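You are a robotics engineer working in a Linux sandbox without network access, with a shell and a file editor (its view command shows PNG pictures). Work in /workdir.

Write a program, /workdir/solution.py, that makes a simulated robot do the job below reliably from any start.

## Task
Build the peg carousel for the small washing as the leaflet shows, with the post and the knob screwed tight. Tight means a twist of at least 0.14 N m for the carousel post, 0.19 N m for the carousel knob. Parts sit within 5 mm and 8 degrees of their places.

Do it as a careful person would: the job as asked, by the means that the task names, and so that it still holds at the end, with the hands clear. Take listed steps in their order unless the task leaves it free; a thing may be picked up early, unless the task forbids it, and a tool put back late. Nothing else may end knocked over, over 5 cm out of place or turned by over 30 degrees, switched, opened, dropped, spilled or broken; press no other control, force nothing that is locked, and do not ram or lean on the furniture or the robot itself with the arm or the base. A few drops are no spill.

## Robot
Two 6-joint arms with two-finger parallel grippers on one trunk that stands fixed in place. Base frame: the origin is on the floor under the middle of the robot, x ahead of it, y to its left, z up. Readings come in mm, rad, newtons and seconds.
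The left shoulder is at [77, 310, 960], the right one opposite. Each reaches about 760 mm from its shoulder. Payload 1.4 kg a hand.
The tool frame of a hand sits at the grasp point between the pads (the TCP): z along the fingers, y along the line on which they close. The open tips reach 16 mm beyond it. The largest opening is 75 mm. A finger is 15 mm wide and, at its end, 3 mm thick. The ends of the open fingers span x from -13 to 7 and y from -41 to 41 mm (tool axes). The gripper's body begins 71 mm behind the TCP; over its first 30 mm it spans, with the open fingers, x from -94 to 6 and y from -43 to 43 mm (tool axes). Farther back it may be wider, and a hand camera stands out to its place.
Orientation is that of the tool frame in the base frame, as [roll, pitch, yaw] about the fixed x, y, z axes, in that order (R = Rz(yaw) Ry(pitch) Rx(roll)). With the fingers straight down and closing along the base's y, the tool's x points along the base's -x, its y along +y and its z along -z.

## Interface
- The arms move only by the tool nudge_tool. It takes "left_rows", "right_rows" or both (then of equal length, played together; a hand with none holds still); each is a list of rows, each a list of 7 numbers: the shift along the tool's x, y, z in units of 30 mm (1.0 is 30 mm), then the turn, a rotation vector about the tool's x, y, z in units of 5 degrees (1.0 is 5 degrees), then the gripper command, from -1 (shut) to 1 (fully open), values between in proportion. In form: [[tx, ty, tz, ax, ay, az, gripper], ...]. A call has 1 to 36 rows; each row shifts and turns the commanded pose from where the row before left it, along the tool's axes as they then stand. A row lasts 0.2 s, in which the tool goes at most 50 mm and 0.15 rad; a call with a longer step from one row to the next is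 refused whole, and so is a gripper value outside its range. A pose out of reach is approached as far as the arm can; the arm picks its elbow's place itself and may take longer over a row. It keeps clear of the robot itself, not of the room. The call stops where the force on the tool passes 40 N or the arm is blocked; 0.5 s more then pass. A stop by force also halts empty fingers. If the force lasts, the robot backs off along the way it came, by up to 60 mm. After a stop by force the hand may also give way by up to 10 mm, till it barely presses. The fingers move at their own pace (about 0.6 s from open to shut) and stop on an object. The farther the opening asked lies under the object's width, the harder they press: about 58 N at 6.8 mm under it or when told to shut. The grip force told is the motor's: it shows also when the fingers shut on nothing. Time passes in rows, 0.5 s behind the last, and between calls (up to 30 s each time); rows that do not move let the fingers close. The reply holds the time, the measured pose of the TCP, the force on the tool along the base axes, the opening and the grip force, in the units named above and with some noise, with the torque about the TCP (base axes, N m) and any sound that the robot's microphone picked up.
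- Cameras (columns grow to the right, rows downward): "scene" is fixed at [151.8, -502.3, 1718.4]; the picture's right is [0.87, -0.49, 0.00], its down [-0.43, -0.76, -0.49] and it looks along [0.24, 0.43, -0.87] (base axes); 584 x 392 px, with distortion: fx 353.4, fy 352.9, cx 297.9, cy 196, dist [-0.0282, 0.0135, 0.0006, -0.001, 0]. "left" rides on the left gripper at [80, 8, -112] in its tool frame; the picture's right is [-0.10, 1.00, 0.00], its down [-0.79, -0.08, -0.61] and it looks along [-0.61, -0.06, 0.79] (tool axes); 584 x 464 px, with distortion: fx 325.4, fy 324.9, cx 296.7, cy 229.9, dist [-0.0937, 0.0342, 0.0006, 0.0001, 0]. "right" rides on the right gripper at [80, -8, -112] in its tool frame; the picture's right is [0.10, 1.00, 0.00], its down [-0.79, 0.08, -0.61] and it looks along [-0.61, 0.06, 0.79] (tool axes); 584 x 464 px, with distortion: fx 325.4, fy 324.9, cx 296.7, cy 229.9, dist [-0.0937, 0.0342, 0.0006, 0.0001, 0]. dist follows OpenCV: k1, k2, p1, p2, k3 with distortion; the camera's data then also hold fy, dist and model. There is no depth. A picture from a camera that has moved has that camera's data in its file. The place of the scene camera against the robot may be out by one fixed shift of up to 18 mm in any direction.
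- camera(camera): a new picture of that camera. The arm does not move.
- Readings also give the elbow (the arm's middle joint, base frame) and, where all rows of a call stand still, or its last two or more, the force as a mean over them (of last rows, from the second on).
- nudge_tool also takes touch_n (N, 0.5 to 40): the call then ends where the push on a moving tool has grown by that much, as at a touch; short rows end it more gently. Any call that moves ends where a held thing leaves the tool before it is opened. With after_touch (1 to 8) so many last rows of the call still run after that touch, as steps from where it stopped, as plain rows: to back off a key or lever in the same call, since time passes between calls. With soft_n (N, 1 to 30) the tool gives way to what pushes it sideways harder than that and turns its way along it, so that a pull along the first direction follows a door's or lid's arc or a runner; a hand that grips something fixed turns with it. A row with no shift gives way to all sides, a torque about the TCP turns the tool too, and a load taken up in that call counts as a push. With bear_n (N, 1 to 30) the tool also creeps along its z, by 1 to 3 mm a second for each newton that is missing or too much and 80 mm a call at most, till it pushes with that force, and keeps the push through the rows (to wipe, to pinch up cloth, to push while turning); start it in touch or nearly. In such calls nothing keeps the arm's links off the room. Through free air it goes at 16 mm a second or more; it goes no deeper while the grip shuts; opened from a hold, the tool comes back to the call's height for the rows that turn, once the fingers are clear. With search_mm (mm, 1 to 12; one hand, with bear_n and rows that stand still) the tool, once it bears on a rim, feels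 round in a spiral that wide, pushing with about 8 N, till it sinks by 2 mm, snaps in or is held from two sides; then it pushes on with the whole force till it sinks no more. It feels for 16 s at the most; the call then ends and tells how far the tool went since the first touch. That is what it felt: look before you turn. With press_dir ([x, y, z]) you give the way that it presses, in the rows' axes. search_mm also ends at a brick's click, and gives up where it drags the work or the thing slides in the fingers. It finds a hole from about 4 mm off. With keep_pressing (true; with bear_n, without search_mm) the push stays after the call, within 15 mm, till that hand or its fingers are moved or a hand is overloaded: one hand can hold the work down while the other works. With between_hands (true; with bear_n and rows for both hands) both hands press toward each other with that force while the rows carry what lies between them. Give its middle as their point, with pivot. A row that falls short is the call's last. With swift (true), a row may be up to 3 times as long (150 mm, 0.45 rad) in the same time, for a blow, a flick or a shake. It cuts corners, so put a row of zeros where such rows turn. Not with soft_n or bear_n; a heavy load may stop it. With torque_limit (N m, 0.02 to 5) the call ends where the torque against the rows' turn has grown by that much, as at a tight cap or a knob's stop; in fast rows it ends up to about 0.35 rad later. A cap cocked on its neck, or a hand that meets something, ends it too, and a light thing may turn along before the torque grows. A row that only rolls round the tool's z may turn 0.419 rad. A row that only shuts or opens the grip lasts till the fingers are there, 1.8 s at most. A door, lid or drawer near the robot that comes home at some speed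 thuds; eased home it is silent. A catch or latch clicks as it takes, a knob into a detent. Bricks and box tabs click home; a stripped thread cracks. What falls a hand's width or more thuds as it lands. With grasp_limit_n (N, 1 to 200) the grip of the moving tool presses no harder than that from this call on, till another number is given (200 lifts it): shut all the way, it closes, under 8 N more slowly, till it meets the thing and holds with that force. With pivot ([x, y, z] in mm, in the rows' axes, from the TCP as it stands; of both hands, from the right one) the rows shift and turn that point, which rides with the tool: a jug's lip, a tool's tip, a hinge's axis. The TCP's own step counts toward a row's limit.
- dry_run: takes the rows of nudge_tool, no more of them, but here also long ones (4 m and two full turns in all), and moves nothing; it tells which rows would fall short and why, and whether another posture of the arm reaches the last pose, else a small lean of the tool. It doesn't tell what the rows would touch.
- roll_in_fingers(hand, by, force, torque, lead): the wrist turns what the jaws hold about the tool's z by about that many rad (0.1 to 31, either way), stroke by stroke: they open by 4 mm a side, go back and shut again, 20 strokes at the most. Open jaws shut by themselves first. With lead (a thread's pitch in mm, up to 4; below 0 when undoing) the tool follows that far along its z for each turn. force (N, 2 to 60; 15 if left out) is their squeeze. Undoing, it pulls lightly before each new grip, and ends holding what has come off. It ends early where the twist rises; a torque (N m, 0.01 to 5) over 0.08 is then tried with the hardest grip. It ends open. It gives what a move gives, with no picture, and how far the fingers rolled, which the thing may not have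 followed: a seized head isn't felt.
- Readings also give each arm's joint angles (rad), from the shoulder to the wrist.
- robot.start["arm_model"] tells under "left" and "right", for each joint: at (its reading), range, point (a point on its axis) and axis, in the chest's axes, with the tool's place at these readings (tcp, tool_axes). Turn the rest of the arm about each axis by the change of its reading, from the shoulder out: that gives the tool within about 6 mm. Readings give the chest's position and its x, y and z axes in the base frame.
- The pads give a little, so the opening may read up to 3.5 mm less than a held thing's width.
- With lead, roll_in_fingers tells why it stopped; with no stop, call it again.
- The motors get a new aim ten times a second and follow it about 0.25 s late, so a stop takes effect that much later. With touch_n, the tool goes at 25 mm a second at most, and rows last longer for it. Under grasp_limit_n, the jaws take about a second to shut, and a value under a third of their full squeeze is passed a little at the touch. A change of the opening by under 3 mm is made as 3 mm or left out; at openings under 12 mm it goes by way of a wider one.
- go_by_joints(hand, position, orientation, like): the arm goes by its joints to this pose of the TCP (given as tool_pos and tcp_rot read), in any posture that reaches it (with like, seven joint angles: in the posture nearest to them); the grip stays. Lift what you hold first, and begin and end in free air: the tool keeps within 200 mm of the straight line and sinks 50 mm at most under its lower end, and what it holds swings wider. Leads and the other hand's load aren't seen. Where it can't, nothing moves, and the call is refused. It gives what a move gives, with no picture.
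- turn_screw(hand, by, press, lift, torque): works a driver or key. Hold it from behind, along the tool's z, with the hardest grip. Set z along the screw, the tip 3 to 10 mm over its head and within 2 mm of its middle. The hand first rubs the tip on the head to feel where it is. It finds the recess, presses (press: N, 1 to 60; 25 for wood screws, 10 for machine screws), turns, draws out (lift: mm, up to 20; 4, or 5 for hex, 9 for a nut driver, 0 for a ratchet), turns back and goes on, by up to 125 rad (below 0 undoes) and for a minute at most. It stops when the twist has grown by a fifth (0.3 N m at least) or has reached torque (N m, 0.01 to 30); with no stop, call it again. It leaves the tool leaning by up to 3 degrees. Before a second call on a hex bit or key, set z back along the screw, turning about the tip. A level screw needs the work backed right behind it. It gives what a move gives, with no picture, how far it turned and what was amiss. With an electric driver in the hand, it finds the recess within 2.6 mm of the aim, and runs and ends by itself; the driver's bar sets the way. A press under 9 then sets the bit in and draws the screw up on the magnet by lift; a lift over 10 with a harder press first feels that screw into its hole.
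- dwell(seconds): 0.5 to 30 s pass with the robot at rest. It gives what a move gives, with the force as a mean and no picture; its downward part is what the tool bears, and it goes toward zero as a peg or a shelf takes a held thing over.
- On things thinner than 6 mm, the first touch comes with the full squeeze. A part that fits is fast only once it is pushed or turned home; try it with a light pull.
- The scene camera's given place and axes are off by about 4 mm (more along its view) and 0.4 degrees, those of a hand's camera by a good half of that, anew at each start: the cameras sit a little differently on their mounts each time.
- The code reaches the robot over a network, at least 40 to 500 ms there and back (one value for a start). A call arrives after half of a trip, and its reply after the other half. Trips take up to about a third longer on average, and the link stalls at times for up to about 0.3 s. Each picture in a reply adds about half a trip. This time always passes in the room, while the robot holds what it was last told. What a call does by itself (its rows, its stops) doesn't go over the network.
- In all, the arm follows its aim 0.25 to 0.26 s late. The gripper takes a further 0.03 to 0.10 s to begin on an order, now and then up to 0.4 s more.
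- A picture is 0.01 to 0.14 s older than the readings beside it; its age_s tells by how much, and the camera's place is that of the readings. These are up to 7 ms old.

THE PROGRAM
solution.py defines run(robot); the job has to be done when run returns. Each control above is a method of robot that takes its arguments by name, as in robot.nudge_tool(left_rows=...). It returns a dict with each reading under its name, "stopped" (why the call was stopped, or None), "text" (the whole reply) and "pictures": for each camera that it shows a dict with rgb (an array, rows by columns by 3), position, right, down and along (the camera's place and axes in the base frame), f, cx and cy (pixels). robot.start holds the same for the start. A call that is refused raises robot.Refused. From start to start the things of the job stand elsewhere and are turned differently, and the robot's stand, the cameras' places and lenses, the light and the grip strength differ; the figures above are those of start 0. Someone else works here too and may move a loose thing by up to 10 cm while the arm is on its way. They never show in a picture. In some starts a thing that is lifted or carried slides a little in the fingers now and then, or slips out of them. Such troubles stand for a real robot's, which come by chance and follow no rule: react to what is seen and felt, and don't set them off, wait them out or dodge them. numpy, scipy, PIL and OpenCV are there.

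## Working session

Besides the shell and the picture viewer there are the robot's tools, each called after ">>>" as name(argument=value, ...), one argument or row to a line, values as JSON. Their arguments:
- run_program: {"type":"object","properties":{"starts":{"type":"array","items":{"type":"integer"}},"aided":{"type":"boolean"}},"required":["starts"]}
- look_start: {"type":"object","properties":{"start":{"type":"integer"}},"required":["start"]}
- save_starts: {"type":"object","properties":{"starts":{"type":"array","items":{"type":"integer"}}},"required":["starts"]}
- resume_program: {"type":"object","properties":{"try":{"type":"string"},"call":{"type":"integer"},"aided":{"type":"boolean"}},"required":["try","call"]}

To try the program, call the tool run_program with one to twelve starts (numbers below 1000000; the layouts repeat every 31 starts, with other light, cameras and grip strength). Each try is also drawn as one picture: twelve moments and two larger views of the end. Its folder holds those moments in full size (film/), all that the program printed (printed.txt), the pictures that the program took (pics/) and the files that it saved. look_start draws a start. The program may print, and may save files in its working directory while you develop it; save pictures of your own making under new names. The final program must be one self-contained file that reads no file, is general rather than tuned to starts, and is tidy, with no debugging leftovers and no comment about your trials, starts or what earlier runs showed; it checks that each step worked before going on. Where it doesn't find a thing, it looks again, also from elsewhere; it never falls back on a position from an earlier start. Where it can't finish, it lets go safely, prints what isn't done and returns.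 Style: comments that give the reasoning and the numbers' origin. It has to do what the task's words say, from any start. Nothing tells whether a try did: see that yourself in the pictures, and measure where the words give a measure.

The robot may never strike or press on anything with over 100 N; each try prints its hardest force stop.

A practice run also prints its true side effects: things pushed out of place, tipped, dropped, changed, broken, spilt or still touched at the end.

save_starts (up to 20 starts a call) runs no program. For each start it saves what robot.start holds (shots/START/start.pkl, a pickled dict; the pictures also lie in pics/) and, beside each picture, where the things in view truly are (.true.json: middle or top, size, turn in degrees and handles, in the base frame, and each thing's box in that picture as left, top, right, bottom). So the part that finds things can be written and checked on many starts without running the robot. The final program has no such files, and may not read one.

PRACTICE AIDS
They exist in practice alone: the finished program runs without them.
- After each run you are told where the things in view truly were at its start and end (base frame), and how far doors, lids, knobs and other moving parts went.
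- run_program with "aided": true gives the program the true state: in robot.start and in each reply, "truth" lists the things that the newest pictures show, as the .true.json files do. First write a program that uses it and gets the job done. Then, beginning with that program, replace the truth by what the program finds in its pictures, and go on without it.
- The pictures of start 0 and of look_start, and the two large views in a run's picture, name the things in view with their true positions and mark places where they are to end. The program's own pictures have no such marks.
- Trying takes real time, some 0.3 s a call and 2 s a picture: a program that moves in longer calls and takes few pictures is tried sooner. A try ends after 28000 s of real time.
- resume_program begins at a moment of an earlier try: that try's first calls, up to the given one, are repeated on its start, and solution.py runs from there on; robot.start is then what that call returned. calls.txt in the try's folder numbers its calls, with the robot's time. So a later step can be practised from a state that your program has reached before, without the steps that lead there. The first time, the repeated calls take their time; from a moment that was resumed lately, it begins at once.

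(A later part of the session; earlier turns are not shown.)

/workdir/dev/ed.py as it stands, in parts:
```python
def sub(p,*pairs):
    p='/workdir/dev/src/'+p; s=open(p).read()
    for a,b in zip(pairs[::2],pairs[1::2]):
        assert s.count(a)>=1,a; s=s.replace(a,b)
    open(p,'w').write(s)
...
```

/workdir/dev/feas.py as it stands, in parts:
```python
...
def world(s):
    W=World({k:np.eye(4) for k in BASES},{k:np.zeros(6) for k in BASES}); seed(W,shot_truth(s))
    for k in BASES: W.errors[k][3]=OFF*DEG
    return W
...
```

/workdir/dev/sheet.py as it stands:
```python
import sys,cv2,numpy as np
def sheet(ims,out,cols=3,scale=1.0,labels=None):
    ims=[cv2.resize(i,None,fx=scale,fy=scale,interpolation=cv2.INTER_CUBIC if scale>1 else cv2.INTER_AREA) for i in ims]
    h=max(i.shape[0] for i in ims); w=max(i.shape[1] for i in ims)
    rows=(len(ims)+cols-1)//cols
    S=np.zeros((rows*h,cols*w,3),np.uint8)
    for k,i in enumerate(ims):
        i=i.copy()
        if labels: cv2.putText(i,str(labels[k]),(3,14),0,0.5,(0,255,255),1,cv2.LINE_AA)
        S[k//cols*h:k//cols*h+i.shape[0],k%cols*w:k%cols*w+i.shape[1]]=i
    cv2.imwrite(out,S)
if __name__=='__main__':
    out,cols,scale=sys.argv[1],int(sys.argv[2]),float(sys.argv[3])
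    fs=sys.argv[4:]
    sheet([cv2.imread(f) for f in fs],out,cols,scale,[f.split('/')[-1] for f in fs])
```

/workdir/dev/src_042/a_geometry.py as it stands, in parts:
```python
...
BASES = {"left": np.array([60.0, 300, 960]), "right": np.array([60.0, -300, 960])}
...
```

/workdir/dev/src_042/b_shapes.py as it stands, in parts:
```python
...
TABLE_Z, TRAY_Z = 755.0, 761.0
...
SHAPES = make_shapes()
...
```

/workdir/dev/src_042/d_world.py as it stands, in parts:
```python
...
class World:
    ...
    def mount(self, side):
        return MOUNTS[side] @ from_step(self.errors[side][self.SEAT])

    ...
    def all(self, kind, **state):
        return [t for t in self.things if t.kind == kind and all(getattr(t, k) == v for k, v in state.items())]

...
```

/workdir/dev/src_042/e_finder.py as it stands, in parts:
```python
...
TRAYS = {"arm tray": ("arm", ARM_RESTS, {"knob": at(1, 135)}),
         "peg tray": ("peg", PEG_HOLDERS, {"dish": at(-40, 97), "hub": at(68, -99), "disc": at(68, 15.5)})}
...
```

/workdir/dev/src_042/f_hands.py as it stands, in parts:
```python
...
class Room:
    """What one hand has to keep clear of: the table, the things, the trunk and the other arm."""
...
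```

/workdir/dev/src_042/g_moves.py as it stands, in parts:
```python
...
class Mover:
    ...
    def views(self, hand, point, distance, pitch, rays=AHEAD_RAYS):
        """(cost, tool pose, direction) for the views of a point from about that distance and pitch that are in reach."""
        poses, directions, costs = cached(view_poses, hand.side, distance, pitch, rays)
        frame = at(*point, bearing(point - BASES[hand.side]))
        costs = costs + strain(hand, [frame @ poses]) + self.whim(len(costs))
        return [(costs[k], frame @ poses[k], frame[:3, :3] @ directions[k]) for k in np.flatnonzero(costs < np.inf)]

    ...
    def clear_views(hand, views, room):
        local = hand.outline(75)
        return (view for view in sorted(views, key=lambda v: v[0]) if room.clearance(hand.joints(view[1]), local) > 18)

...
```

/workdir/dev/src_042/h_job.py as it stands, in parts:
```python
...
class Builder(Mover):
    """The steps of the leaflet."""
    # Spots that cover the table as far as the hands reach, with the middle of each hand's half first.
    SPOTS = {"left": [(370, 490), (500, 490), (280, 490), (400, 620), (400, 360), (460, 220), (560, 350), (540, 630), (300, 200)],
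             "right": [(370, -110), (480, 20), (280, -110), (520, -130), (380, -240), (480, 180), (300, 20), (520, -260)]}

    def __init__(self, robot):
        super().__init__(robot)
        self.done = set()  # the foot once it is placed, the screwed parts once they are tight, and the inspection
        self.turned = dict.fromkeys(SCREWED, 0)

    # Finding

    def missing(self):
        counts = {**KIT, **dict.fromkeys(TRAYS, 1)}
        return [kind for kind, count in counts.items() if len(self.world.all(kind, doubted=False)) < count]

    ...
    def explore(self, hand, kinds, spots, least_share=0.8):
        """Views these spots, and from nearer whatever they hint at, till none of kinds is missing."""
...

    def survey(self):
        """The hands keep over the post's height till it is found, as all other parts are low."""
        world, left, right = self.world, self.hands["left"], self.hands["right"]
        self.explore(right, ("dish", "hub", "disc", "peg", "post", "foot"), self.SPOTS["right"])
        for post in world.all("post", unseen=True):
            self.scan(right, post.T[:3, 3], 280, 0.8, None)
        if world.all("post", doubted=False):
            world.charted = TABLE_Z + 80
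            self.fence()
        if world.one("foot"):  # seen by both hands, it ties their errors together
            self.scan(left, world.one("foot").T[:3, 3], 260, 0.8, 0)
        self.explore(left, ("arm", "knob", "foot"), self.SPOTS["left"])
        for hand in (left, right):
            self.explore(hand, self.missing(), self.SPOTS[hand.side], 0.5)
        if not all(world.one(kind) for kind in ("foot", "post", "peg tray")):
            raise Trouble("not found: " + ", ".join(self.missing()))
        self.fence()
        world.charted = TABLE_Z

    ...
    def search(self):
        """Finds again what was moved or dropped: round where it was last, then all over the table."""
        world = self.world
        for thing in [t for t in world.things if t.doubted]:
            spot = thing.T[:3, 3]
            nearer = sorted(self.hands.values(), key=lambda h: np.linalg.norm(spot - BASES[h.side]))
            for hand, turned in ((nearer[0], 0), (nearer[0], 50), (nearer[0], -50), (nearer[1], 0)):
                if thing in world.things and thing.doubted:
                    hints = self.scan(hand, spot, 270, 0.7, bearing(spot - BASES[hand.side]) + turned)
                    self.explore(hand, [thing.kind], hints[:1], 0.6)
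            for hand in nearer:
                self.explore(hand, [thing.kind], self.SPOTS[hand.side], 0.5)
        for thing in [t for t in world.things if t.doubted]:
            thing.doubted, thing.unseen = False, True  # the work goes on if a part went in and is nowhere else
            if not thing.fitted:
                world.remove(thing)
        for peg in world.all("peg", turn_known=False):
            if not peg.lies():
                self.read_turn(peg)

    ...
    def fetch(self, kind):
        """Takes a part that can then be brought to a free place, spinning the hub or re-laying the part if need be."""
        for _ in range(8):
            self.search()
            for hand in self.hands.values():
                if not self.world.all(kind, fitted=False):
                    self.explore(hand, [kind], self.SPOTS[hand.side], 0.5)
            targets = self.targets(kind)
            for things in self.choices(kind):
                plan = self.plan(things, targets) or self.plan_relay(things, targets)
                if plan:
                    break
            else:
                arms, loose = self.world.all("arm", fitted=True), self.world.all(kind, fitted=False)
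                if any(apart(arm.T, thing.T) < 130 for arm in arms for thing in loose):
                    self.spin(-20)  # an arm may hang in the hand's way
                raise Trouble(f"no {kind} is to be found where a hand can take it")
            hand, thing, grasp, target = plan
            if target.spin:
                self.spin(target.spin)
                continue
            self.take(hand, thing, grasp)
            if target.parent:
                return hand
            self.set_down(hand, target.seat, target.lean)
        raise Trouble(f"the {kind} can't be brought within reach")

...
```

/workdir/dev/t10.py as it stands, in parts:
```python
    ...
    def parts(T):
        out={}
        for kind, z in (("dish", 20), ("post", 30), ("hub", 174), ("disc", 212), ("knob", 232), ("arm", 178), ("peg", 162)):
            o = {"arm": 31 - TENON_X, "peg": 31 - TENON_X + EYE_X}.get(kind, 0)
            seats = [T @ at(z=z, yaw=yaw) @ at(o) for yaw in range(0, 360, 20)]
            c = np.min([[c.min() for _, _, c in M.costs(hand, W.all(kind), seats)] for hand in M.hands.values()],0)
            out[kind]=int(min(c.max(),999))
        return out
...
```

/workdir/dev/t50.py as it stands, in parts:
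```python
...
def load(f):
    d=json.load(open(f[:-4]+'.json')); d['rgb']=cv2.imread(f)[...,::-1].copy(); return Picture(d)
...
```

View /workdir/v/a.png

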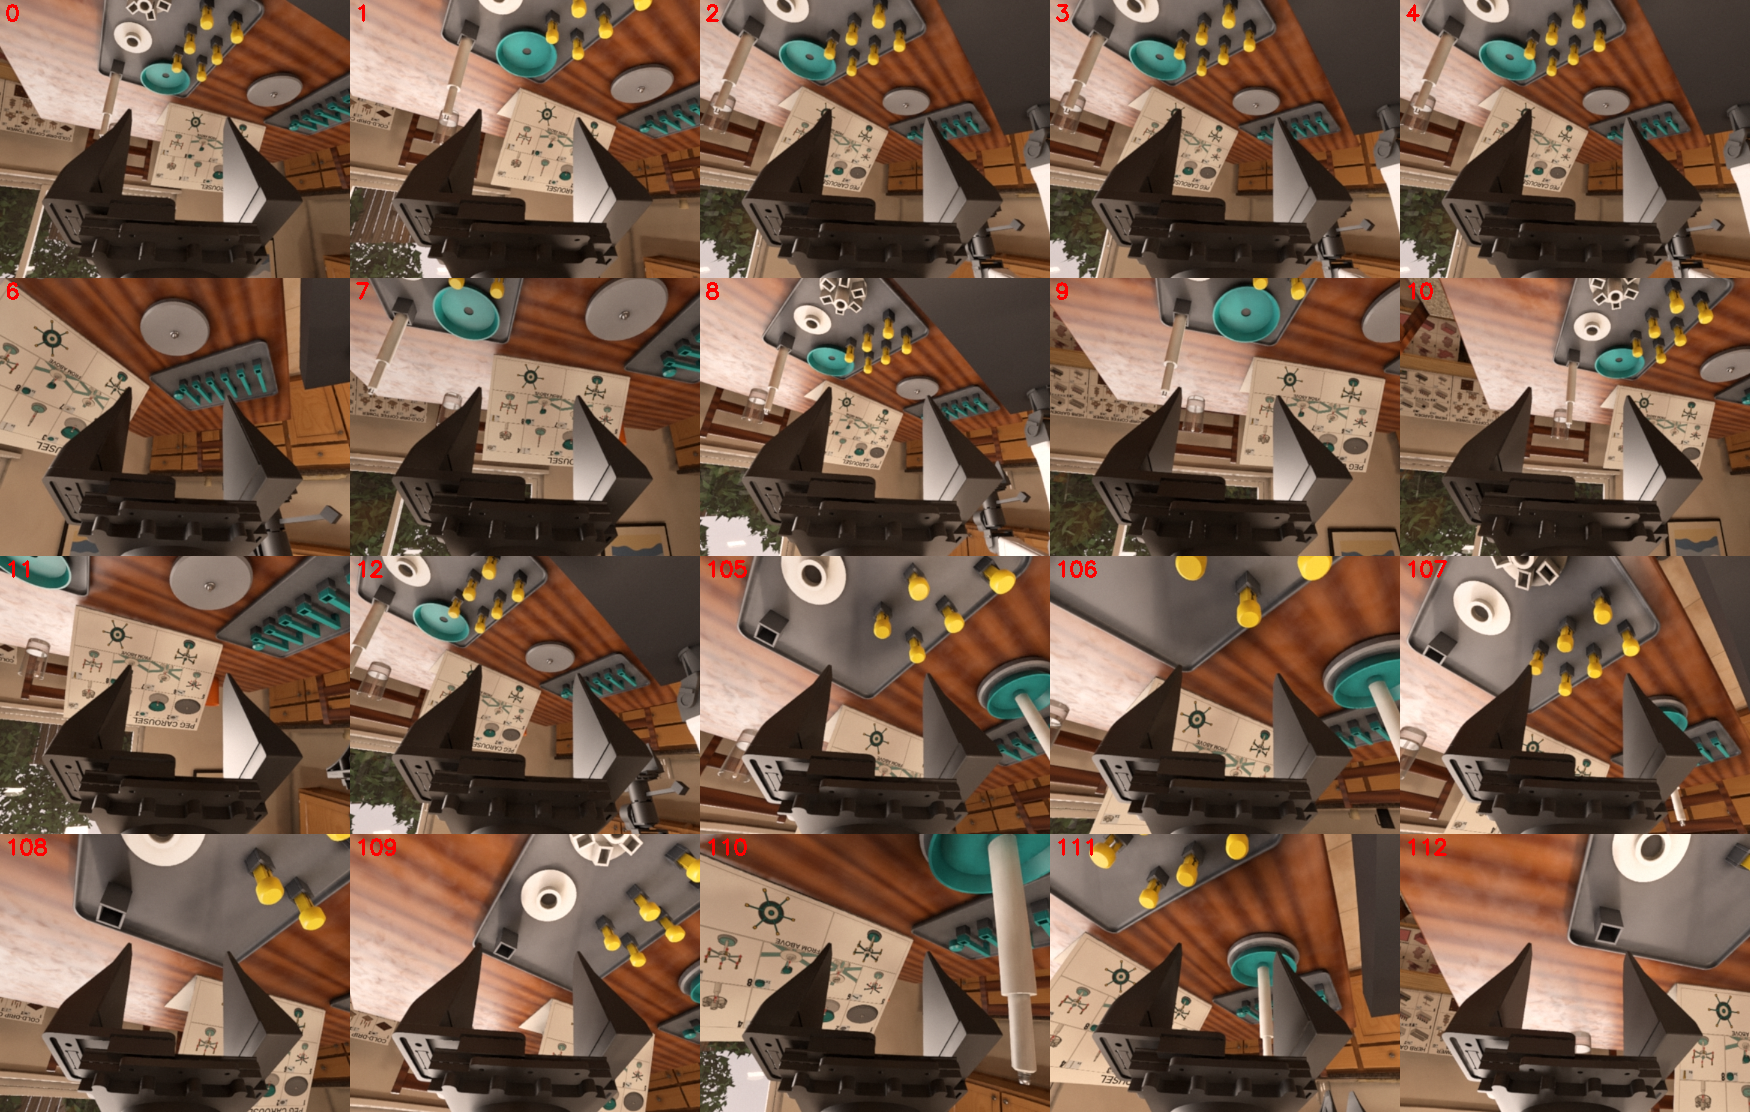

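```bash
cd /workdir/dev; export OMP_NUM_THREADS=1; ls ../runs/042_start456/ck_* | head -5; cat > t54.py <<'E'
from dl import *
M,n=pickle.load(open('/workdir/runs/042_start456/ck_02.pkl','rb')); W=M.world
for t in W.things: t.shape=SHAPES[t.kind]
for ch in (TABLE_Z, TABLE_Z+80, 960):
  W.charted=ch
  for p in ((284,-183),(320,-273),(280,-110),(250,-230),(200,-300),(220,-100),(220,100),(200,450),(250,640)):
    out=[]
    for side in ('right','left'):
      h=M.hands[side]
      for d in (210,280):
        v=M.views(h,np.array([*p,776.]),d,0); c=list(itertools.islice(M.clear_views(h,v,Room(h,(),())),3))
        out.append('%s%d %d/%d %s'%(side[0],d,len(c),len(v),'' if not c else '%.0f'%np.linalg.norm((c[0][1]@W.mount(side))[:3,3]-[*p,776])))
    print(ch,p,out)
E
python3 t54.py; grep -n "charted" src/*.py
```

```text
../runs/042_start456/ck_00.pkl
../runs/042_start456/ck_00f.pkl
../runs/042_start456/ck_01.pkl
../runs/042_start456/ck_02.pkl
../runs/042_start456/ck_02t.pkl
755.0 (284, -183) ['r210 3/412 217', 'r280 3/246 287', 'l210 3/305 209', 'l280 3/222 279']
755.0 (320, -273) ['r210 3/416 217', 'r280 3/253 287', 'l210 3/161 209', 'l280 3/156 279']
755.0 (280, -110) ['r210 3/445 217', 'r280 3/270 287', 'l210 3/455 209', 'l280 3/275 279']
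755.0 (250, -230) ['r210 3/359 217', 'r280 3/200 287', 'l210 3/242 209', 'l280 3/198 279']
755.0 (200, -300) ['r210 3/285 217', 'r280 3/118 287', 'l210 3/173 209', 'l280 3/162 279']
755.0 (220, -100) ['r210 3/412 217', 'r280 3/246 287', 'l210 3/484 209', 'l280 3/300 279']
755.0 (220, 100) ['r210 3/459 217', 'r280 3/282 287', 'l210 3/389 209', 'l280 3/224 279']
755.0 (200, 450) ['r210 3/35 343', 'r280 3/57 357', 'l210 3/346 209', 'l280 3/193 279']
755.0 (250, 640) ['r210 0/1 ', 'r280 0/8 ', 'l210 3/493 209', 'l280 3/305 279']
835.0 (284, -183) ['r210 3/412 217', 'r280 3/246 287', 'l210 3/305 209', 'l280 3/222 279']
835.0 (320, -273) ['r210 3/416 217', 'r280 3/253 287', 'l210 3/161 209', 'l280 3/156 279']
835.0 (280, -110) ['r210 3/445 217', 'r280 3/270 287', 'l210 3/455 209', 'l280 3/275 279']
835.0 (250, -230) ['r210 3/359 217', 'r280 3/200 287', 'l210 3/242 209', 'l280 3/198 279']
835.0 (200, -300) ['r210 3/285 217', 'r280 3/118 287', 'l210 3/173 262', 'l280 3/162 279']
835.0 (220, -100) ['r210 3/412 217', 'r280 3/246 287', 'l210 3/484 209', 'l280 3/300 279']
835.0 (220, 100) ['r210 3/459 217', 'r280 3/282 287', 'l210 3/389 209', 'l280 3/224 279']
835.0 (200, 450) ['r210 3/35 343', 'r280 3/57 357', 'l210 3/346 209', 'l280 3/193 279']
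835.0 (250, 640) ['r210 0/1 ', 'r280 0/8 ', 'l210 3/493 209', 'l280 3/305 279']
960 (284, -183) ['r210 1/412 448', 'r280 3/246 357', 'l210 3/305 440', 'l280 3/222 447']
960 (320, -273) ['r210 1/416 448', 'r280 3/253 357', 'l210 3/161 440', 'l280 3/156 447']
960 (280, -110) ['r210 3/445 448', 'r280 3/270 357', 'l210 3/455 440', 'l280 3/275 447']
960 (250, -230) ['r210 0/359 ', 'r280 3/200 357', 'l210 3/242 440', 'l280 3/198 447']
960 (200, -300) ['r210 0/285 ', 'r280 3/118 357', 'l210 3/173 440', 'l280 3/162 447']
960 (220, -100) ['r210 1/412 448', 'r280 3/246 357', 'l210 3/484 440', 'l280 3/300 349']
960 (220, 100) ['r210 3/459 448', 'r280 3/282 455', 'l210 0/389 ', 'l280 3/224 349']
960 (200, 450) ['r210 1/35 448', 'r280 3/57 595', 'l210 0/346 ', 'l280 3/193 349']
960 (250, 640) ['r210 0/1 ', 'r280 0/8 ', 'l210 3/493 440', 'l280 3/305 349']
src/d_world.py:53:        self.charted = TABLE_Z + 225  # below this height there may be things not yet found; the post is the tallest
src/f_hands.py:35:        gap = min(40.0, (centres[:, 2] - radii).min() - self.world.charted,
src/h_job.py:67:            world.charted = TABLE_Z + 80
src/h_job.py:77:        world.charted = TABLE_Z
```

```bash
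cd /workdir/dev; export OMP_NUM_THREADS=1; python3 - <<'E'
from ed import *
sub('h_job.py','''    SPOTS = {"left": [(370, 490), (500, 490), (280, 490), (400, 620), (400, 360), (460, 220), (560, 350), (540, 630), (300, 200)],
             "right": [(370, -110), (480, 20), (280, -110), (520, -130), (380, -240), (480, 180), (300, 20), (520, -260)]}
''','''    SPOTS = {"left": [(370, 490), (500, 490), (280, 490), (400, 620), (400, 360), (460, 220), (560, 350), (540, 630),
                      (300, 200), (250, 620), (230, 350)],
             "right": [(370, -110), (480, 20), (280, -110), (520, -130), (380, -240), (480, 180), (300, 20), (520, -260),
                       (250, -240), (210, -60)]}
''')
sub('h_job.py','''    def survey(self):
''','''    def comb(self, kinds, hands):
        """Searches the whole table for these kinds, and first where the trays have their single parts."""
        usual = [(tray.T @ T)[:3, 3] for name in TRAYS for tray in self.world.all(name)
                 for kind, T in TRAYS[name][2].items() if kind in kinds]
        for hand in hands:
            near = [p for p in usual if np.linalg.norm(p - BASES[hand.side]) < 650]
            self.explore(hand, kinds, near + self.SPOTS[hand.side], 0.5)

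    def survey(self):
''')
sub('h_job.py','''        for hand in (left, right):
            self.explore(hand, self.missing(), self.SPOTS[hand.side], 0.5)
''','''        self.comb(self.missing(), (left, right))
''')
sub('h_job.py','''            for hand in nearer:
                self.explore(hand, [thing.kind], self.SPOTS[hand.side], 0.5)
''','''            self.comb([thing.kind], nearer)
''')
sub('h_job.py','''            for hand in self.hands.values():
                if not self.world.all(kind, fitted=False):
                    self.explore(hand, [kind], self.SPOTS[hand.side], 0.5)
''','''            if not self.world.all(kind, fitted=False):
                self.comb([kind], self.hands.values())
''')
E
python3 build.py; sed -n '/^class Rig/,$p' src/f_hands.py; sed -n 1,135p src/d_world.py; cat sheet2.py
```

```text
class Rig:
    """The robot's two hands and cameras, with the filter that is fed by them."""

    def __init__(self, robot):
        self.robot, self.reply, self.random = robot, robot.start, np.random.default_rng(0)
        self.world = World({side: joints_for(side, read_pose(self.reply, side)) for side in BASES})
        self.hands = {side: Hand(self, side) for side in BASES}
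        self.offsets = {side: [] for side in BASES}
        for side in BASES:
            self.follow_camera(side, Picture(self.reply["pictures"][side]))

    def call(self, name, **arguments):
        self.reply = getattr(self.robot, name)(**arguments)
        for side in BASES:
            self.world.follow(side, joints_for(side, read_pose(self.reply, side)))
        return self.reply

    def openings(self):
        return {side: hand.reading("opening") for side, hand in self.hands.items()}

    def follow_camera(self, side, picture):
        """A camera's place is the newest reading of its arm, but for a fixed offset of about 1 mm in the base frame."""
        T, read = picture.given @ inv(MOUNTS[side]), read_pose(self.reply, side)
        self.offsets[side].append(np.r_[read[:3, 3] - T[:3, 3], rotvec(read[:3, :3] @ T[:3, :3].T)])
        offset = np.median(self.offsets[side], 0)
        self.world.follow(side, joints_for(side, pose(rot(offset[3:]) @ T[:3, :3], T[:3, 3] + offset[:3])))

    def shoot(self, hand):
        picture = Picture(self.robot.camera(camera=hand.side)["pictures"][hand.side])
        self.follow_camera(hand.side, picture)
        return picture

    def look(self, hands, *focus, most=8):
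        """Takes a picture with each hand and fits what they show; a thing is in sight if any of them shows it."""
        sights, pictures = {}, [self.shoot(hand) for hand in hands]
        for hand, picture in zip(hands, pictures):
            self.world.see(picture, hand.side, self.openings(), focus, most)
            sights.update({t: t.sight or sights.get(t, False) for t in self.world.things if t.sight is not None})
        for thing, sight in sights.items():
            thing.sight = sight
        return pictures


# -------------------------------------------------------------------------------- the filter

UNMISTAKABLE = ("foot", "dish", "hub", "disc")  # large, and there is only one of each
# How far (mm, degrees) each fitted part strays from its seat: a quarter of the most that the play of its fit allows.
LOOSENESS = {"dish": (0.4, 0.1), "post": (0.2, 0.08), "hub": (0.25, 0.5), "arm": (0.3, 1.4), "disc": (0.3, 0.5),
             "knob": (0.3, 0.2), "peg": (0.35, 1.2)}
TENON = at(TENON_X, 0, 11)  # about this point an arm rocks in its socket
PEG_TURNS = np.arange(-90, 90, 15)
# A way in which things may have moved as one: by a motion with some noise, both in a frame.
Freedom = collections.namedtuple("Freedom", "things noise frame motion", defaults=[np.eye(4)] * 2)


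class Thing:
    """A part or a tray. T is its pose in the base frame, or in the tool frame of the hand that holds it."""

    def __init__(self, kind, T, index):
        self.kind, self.shape, self.T, self.index = kind, SHAPES[kind], T, index
        self.holder = None
        self.fitted = False  # it is on the carousel,
        self.parent, self.seat = None, None  # at this seat in that part's frame
        self.doubted = False  # it is no longer where T says; it stays an obstacle there till it is found again
        self.sight = None  # what the newest picture showed of it: True, False (it isn't there) or None
        self.unseen = False  # it should be where T says, but no picture has shown it there
        self.turn_known = kind != "peg"  # from afar a peg looks round

    def lies(self):
        """0 if it stands, 1 if it lies on its side, 2 if on its back."""
        return round(tilt_of(self.T) / 90)


class World:
    """An error-state Kalman filter over the poses of all things and the errors of both arms.

    An arm's errors are: an offset of each joint, a shift of its base, the sag of each joint under the
    arm's weight, the seat of its camera, some play in each joint that fades as the arm moves on, and
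    the noise of the newest reading.
    """
    OFFSET, SHIFT, SAG, SEAT, PLAY, NOISE = (slice(*s) for s in itertools.pairwise((0, 6, 9, 15, 21, 27, 33)))
    PLAY_SIGMA = np.array([0.1, 0.1, 0.12, 0.15, 0.2, 0.25]) * DEG
    NOISE_SIGMA = np.r_[[0.17] * 3, [0.04 * DEG] * 3]
    # The task gives 2 to 6 degrees at the hand (mostly from the wrist), and 2 mm and 0.25 degrees for a camera.
    PRIOR = np.r_[np.array([0.7, 1, 1.3, 3, 2.5, 2.5]) * DEG, [9] * 3, 1e-5, 0.003, 0.003, 0.01, 0.01, 0.01,
                  [2.2] * 3, [0.25 * DEG] * 3, PLAY_SIGMA, NOISE_SIGMA]

    def __init__(self, joints):
        self.joints, self.anchors = dict(joints), dict(joints)  # the newest readings, and those that the play holds for
        self.index = {side: np.arange(33) + 33 * k for k, side in enumerate(BASES)}
        self.errors = {side: np.zeros(33) for side in BASES}
        self.cov = np.diag(np.tile(self.PRIOR, 2) ** 2)
        self.things, self.handled = [], set()  # and the kinds that a hand has held
        self.charted = TABLE_Z + 225  # below this height there may be things not yet found; the post is the tallest

    # The arms

    def fading(self, side, q):
        return np.exp(-np.abs(q - self.anchors[side]).sum() / 0.8)

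    def bent(self, side, q, torques):
        e = self.errors[side]
        return e[self.OFFSET] + e[self.SAG] * torques + e[self.PLAY] * self.fading(side, q)

    def true_chain(self, side, q):
        """chain() as the arm truly stands when its joints read q."""
        T, points, axes = chain(side, q + self.bent(side, q, weight_torques(*chain(side, q))))
        shift = self.errors[side][self.SHIFT]
        return moved(T, shift), points + shift, axes

    def tool(self, side):
        return self.true_chain(side, self.joints[side])[0] @ from_step(self.errors[side][self.NOISE])

    def joints_for(self, side, T):
        """What the joints have to read for the tool to be truly at T."""
        true = joints_for(side, moved(T, -self.errors[side][self.SHIFT]))
        torques = weight_torques(*chain(side, true))
        return true - self.bent(side, true - self.bent(side, true, torques), torques)

    def rough_joints(self, side, T):
        e = self.errors[side]
        return joints_for(side, at(*-e[self.SHIFT]) @ T) - e[self.OFFSET]

    def joint_room(self, side, q):
        """The commands end at the joints' read range, and the stops are where the joints truly are."""
        return np.minimum(joint_room(q), joint_room(q + self.errors[side][self.OFFSET] * [0, 0, 0, 1, 1, 1]))

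    def forget(self, side, part, keep, sigma):
        index = self.index[side][part]
        self.errors[side][part] *= keep
        self.cov[index] *= keep
        self.cov[:, index] *= keep
        self.cov[index, index] += (1 - keep ** 2) * sigma ** 2

    def follow(self, side, q):
        """Takes a new reading of the joints."""
        self.forget(side, self.NOISE, 0, self.NOISE_SIGMA)
        self.joints[side] = q

    def anchor(self, side):
        """Lets the play fade by the net way since it was last needed, so that a run-up there and back loses none."""
        if self.anchors[side] is not self.joints[side]:
            self.forget(side, self.PLAY, self.fading(side, self.joints[side]), self.PLAY_SIGMA)
            self.anchors[side] = self.joints[side]

    def tool_rates(self, side):
        """The step of the tool, in its own axes, for a change of the state."""
        self.anchor(side)
        q = self.joints[side]
        T, points, axes = self.true_chain(side, q)
        back = T[:3, :3].T
        J = np.r_[back @ np.cross(axes, T[:3, 3] - points).T, back @ axes.T]
        rates = np.zeros((6, len(self.cov)))
        rates[:, self.index[side]] = np.c_[J, np.r_[back, np.zeros((3, 3))], J * weight_torques(*chain(side, q)),
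                                           np.zeros((6, 6)), J, np.eye(6)]
        return rates

    def mount(self, side):
        return MOUNTS[side] @ from_step(self.errors[side][self.SEAT])

    # The things

    def all(self, kind, **state):
        return [t for t in self.things if t.kind == kind and all(getattr(t, k) == v for k, v in state.items())]

    def one(self, kind):
        return next(iter(self.all(kind)), None)

    def place(self, thing):
        return self.tool(thing.holder) @ thing.T if thing.holder else thing.T

    def unit(self, index):
        return np.eye(len(self.cov))[index]

    def place_rates(self, thing):
        rates = self.unit(thing.index)
"""sheet2.py RUN cols scale t0 t1 [step]: the pictures a tidy run took between these robot times"""
import sys,re,glob,cv2,numpy as np,os
run,cols,sc,t0,t1=sys.argv[1],int(sys.argv[2]),float(sys.argv[3]),float(sys.argv[4]),float(sys.argv[5]); step=int(sys.argv[6]) if len(sys.argv)>6 else 1
d='/workdir/runs/'+run; calls=[l.split() for l in open(d+'/calls.txt') if l[0].isdigit()]
cams=[(int(c[0]),float(c[1])) for c in calls if c[3]=='camera']
fs=sorted([f for f in glob.glob(d+'/pics/*.png') if not os.path.basename(f).startswith('000')],key=lambda f:int(os.path.basename(f).split('_')[0]))
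print(len(cams),len(fs)); ims=[]
for (n,t),f in [x for x in zip(cams,fs) if t0<=x[0][1]<=t1][::step]:
    im=cv2.resize(cv2.imread(f),None,fx=sc,fy=sc,interpolation=cv2.INTER_AREA); cv2.putText(im,'%s c%d %.0fs'%(os.path.basename(f)[:5],n,t),(3,14),0,.45,(0,255,255),1); ims.append(im)
ims+=[np.zeros_like(ims[0])]*(-len(ims)%cols); cv2.imwrite('/workdir/v/a.png',np.vstack([np.hstack(ims[i:i+cols]) for i in range(0,len(ims),cols)])); print(len(ims))
```

```bash
cd /workdir/dev; export OMP_NUM_THREADS=1; sed -n 135,215p src/d_world.py; sed -n 300,335p src/d_world.py; python3 sheet2.py 041_start326 6 0.5 480 800 2
```

```text
        rates = self.unit(thing.index)
        return rates + adjoint(inv(thing.T)) @ self.tool_rates(thing.holder) if thing.holder else rates

    def redefine(self, thing, T, rates, noise, holder=None):
        """Gives a thing a new pose whose error is rates times the state's error, plus noise."""
        row = rates @ self.cov
        own = row @ rates.T + noise
        self.cov[thing.index], self.cov[:, thing.index] = row, row.T
        self.cov[np.ix_(thing.index, thing.index)] = own
        thing.T, thing.holder = T, holder

    def add(self, kind, T, noise):
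        thing = Thing(kind, T, np.arange(6) + len(self.cov))
        self.cov = np.pad(self.cov, (0, 6))
        self.things.append(thing)
        self.reset(thing, T, noise)
        return thing

    def remove(self, thing):
        self.cov = np.delete(np.delete(self.cov, thing.index, 0), thing.index, 1)
        self.things.remove(thing)
        for other in self.things:
            other.index = other.index - 6 * (other.index[0] > thing.index[0])

    def floor(self, point, kind=None):
        """The height on which a part at that point would rest. Till the trays are found, all but the foot is on one."""
        trays = self.all("arm tray") + self.all("peg tray")
        over = any((np.abs(apply(inv(tray.T), point)[:2]) < (130, 165)).all() for tray in trays)
        return TRAY_Z if over or len(trays) < 2 and kind != "foot" else TABLE_Z

    def reset(self, thing, T, noise):
        self.redefine(thing, T, np.zeros((6, len(self.cov))), noise)

    def seat(self, thing, parent, T, noise):
        """The thing now lies at T in its parent's frame."""
        self.redefine(thing, parent.T @ T, adjoint(inv(T)) @ self.unit(parent.index), noise)

    def take(self, thing, side, noise):
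        T = inv(self.tool(side)) @ self.place(thing)
        self.handled.add(thing.kind)
        self.redefine(thing, T, self.place_rates(thing) - adjoint(inv(T)) @ self.tool_rates(side), noise, side)

    def leave(self, thing, noise):
        self.redefine(thing, self.place(thing), self.place_rates(thing), noise)

    def loosen(self, things, noise, frame=None, motion=np.eye(4)):
        """The things have moved as one body, by a motion with that noise, both in the given frame."""
        frame = things[0].T if frame is None else frame
        rates = np.zeros((len(self.cov), 6))
        for thing in things:
            T = frame @ motion @ inv(frame) @ thing.T
            thing.T = pose(rot(rotvec(T[:3, :3])), T[:3, 3])  # the detour keeps rounding errors from growing
            rates[thing.index] = adjoint(inv(thing.T) @ frame)
        self.cov += rates @ noise @ rates.T

    def update(self, model, info, pull, rounds=1):
        """Takes in a measurement by its normal equations; model tells what it should read and its rates.

        A first view may tilt the camera by 5 degrees, too much for one linear step, so there may be more rounds.
        """
        change = np.zeros(len(self.cov))
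        for left in range(rounds, 0, -1):
            reading, rates = model()
            across = self.cov @ rates.T
            gain = across @ np.linalg.inv(np.eye(len(info)) + info @ rates @ across)
            step = gain @ (pull - info @ (reading - rates @ change)) - change
            if left == 1:
                self.cov -= gain @ info @ across.T
            for side in BASES:
                self.errors[side] += step[self.index[side]]
            axes = np.eye(len(self.cov))  # a thing's error is kept in its own axes, and these turn with it
            for thing in self.things:
                motion = from_step(step[thing.index])
                thing.T = thing.T @ motion
                axes[np.ix_(thing.index, thing.index)] = np.kron(np.eye(2), motion[:3, :3].T)
            change, self.cov = axes @ (change + step), axes @ (self.cov + self.cov.T) @ axes.T / 2

    # Pictures

    def in_camera(self, side, thing):
        """A thing's pose in a hand camera's frame and its rates; the tool frame itself for no thing."""
            return [Freedom([thing], spread(5, 4))] + [Freedom([thing], spread([3, 0.5, 3], [1, 4, 1]), motion=turn(y=s * angle))
                                                       for angle in range(12, 61, 12) for s in (-1, 1)]
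        if thing not in self.carousel():
            noises = [spread([7, 7, 0], [0, 0, 7])] + [spread(4, 2)] * (thing.kind in KIT)  # a tray stays flat on the table
            return [Freedom([thing], noise, at(*thing.T[:3, 3])) for noise in noises]
        slid = [Freedom(self.carousel(), spread([mm, mm, 0], 0), self.one("foot").T) for mm in (7, 18)]
        if thing.kind == "post":  # its two long edges would match any others
            return []
        if thing not in self.rotor():
            return slid
        spun = Freedom(self.rotor(), spread(0, [0, 0, 12 if thing.kind == "hub" else 5]), self.one("hub").T)
        if thing.kind == "hub":
            return [spun, *slid]
        if thing.kind == "arm":
            return [Freedom([thing, *self.all("peg", parent=thing)], spread(0.5, 3), thing.T @ TENON), spun]
        return [Freedom([thing], spread([1, 1, 5], 3), thing.T), spun]

    def fit_wider(self, picture, side, thing, others):
        """Looks for a thing as if it had moved in each of the ways that it can; None if it hasn't."""
        T, rates = self.in_camera(side, thing)
        for freedom in self.freedoms(thing):
            frame = inv(thing.T) @ freedom.frame
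            A, change = adjoint(frame @ inv(freedom.motion)), frame @ freedom.motion @ inv(frame)
            fit = Fit(picture, thing.shape, T @ change, rates @ self.cov @ rates.T + A @ freedom.noise @ A.T, others)
            if fit.good(0.62 if np.allclose(change, np.eye(4)) else 0.7):
                self.loosen(*freedom)
                return self.fit(picture, side, thing, others)
        return None

    def turn_merits(self, picture, side, openings, peg, turned=0):
        """How well a picture suits a peg that is turned about its axis by each of PEG_TURNS less that angle."""
        T, others = self.in_camera(side, peg)[0], self.bodies(side, openings, [peg])
        return np.array([Fit(picture, peg.shape, T @ at(yaw=angle - turned), spread([0.7, 0.7, 0.3], [0.3, 0.3, 5]), others).quality
                         for angle in PEG_TURNS])

    def twist(self, peg, angle):
200 200
30
```

View /workdir/v/a.png

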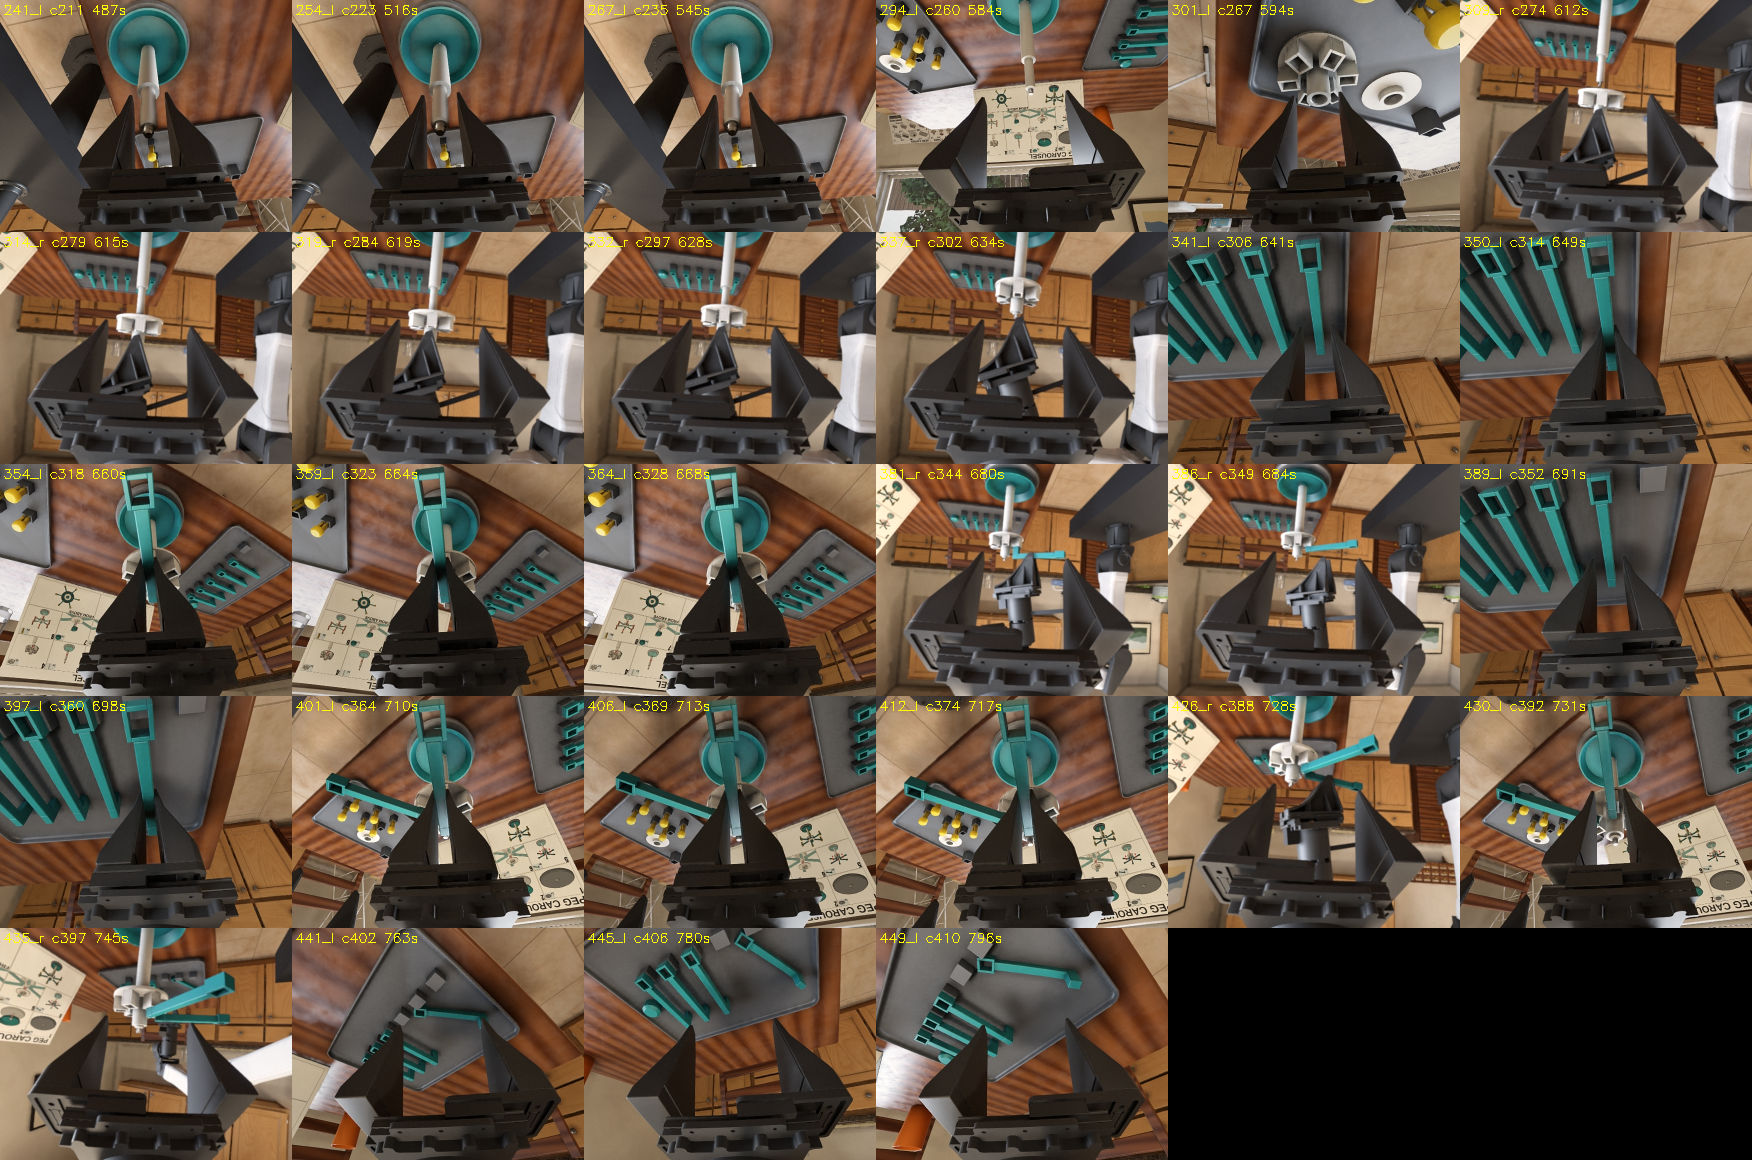

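```bash
cd /workdir/dev; export OMP_NUM_THREADS=1; grep -n "def truth_poses" -A22 dl.py; sed -n '/def fasten/,/def shaken/p' src/d_world.py; sed -n '/^class Hand/,/def reading/p' src/f_hands.py; python3 sheet2.py 041_start300 8 0.4 560 900 2; ls ../runs/042_start300/ck_0[34]* ../runs/042_start326/ck_0[34]*
```

```text
9:def truth_poses(things):
10-    out=[]
11-    for t in things:
12-        k=KIND.get(t['name'])
13-        if k: out.append((k,at(t['centre'][0],t['centre'][1],t['foot_top_z'][0],t['yaw']),t))
14-    return out
15-def seed(world,things,sig=0.5):
16-    P=truth_poses(things); flat=lambda mm,d:spread([mm,mm,0.05],[0.03,0.03,d])
17-    for k,T,t in P:
18-        if k in ('knob','post'): continue
19-        if t['tilt']>45:
20-            T=at(*t['centre'],t['yaw'])@turn(x=90)@at(z=-17); world.add(k,T,spread(2,5))
21-        else: world.add(k,T,flat(sig,0.7))
22-    hub=world.one('hub').T; tray=world.add('peg tray',hub@at(-68,99),flat(1,0.7))
23-    post=world.add('post',tray.T@POST_HOLDER,spread([1.5,1.5,.1],[1,1,.01]))
24-    arms=[a for a in world.all('arm') if tilt_of(a.T)<5]; far=max(arms,key=lambda a:a.T[0,3])
25-    world.add('knob',far.T@at(-1.6,49.4),flat(2,.01))
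26-    world.add('arm tray',far.T@inv(ARM_RESTS[-1]),flat(1.5,1))
27-def overlay(pic,bodies,k=2,hands=2,flip=True):
28-    im=cv2.resize(pic.rgb[...,::-1],None,fx=k,fy=k,interpolation=cv2.INTER_CUBIC)
29-    for i,(s,T) in enumerate(bodies):
30-        if not len(s.points) and not len(s.cones): continue
31-        p,_=seen_edges(pic,s,T,bodies[:i]+bodies[i+1:] if len(s.corners) else [])
    def fasten(self, thing, parent, seat):
        """A thing that was held now sits on the carousel. An arm hangs down as far as its tenon's play allows."""
        thing.T = parent.T @ seat @ (TENON @ turn(y=3.5) @ inv(TENON) if thing.kind == "arm" else np.eye(4))
        thing.parent, thing.seat, thing.fitted, thing.holder = parent, seat, True, None
        self.things.append(self.things.pop(self.things.index(thing)))  # so each part comes after its parent
        self.shaken(0.3, 2)

    def shaken(self, mm, degrees=0):
class Hand:
    """One arm. Its poses are true ones; the filter's errors turn them into what has to be commanded."""
    LAG = np.array([0.1, 0.22, 0.17, 0.6, 0.5, 0.55]) * DEG  # friction leaves a moving joint so far behind
    LEVERS = np.array([450, 450, 400, 250, 170, 100])  # mm that the hand goes for a rad of each joint

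    def __init__(self, rig, side):
        self.rig, self.world, self.side = rig, rig.world, side
        self.command, self.sure = read_pose(rig.reply, side), False  # the robot's commanded pose
        self.asked = 75.0  # the opening that the fingers are told
        self.width, self.home = 0.0, None  # the width that they gripped last, and that thing's place from the peg tray
        self.idle_twists = [0.05]  # what it reads about the upright (N m) after turning a free screw
        self.way = np.zeros(6)  # the way (-1 to 1) that each joint is told to lead
        self.bias, self.arrivals, self.run_up = np.zeros(6), 0, None  # what the arrivals at this place have taught

    @property
    def other(self):
        return self.rig.hands["left" if self.side == "right" else "right"]

    @property
    def held(self):
        return next((t for t in self.world.things if t.holder == self.side), None)

    def holds(self):
        """Whether the fingers still stand on a thing of the width that they took; the pads give by up to 3.5 mm."""
        return self.reading("opening") > max(self.width - 5, 0.6)

    def reading(self, name):
179 179
32
../runs/042_start300/ck_03.pkl
../runs/042_start300/ck_04.pkl
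../runs/042_start326/ck_03.pkl
../runs/042_start326/ck_04.pkl
```

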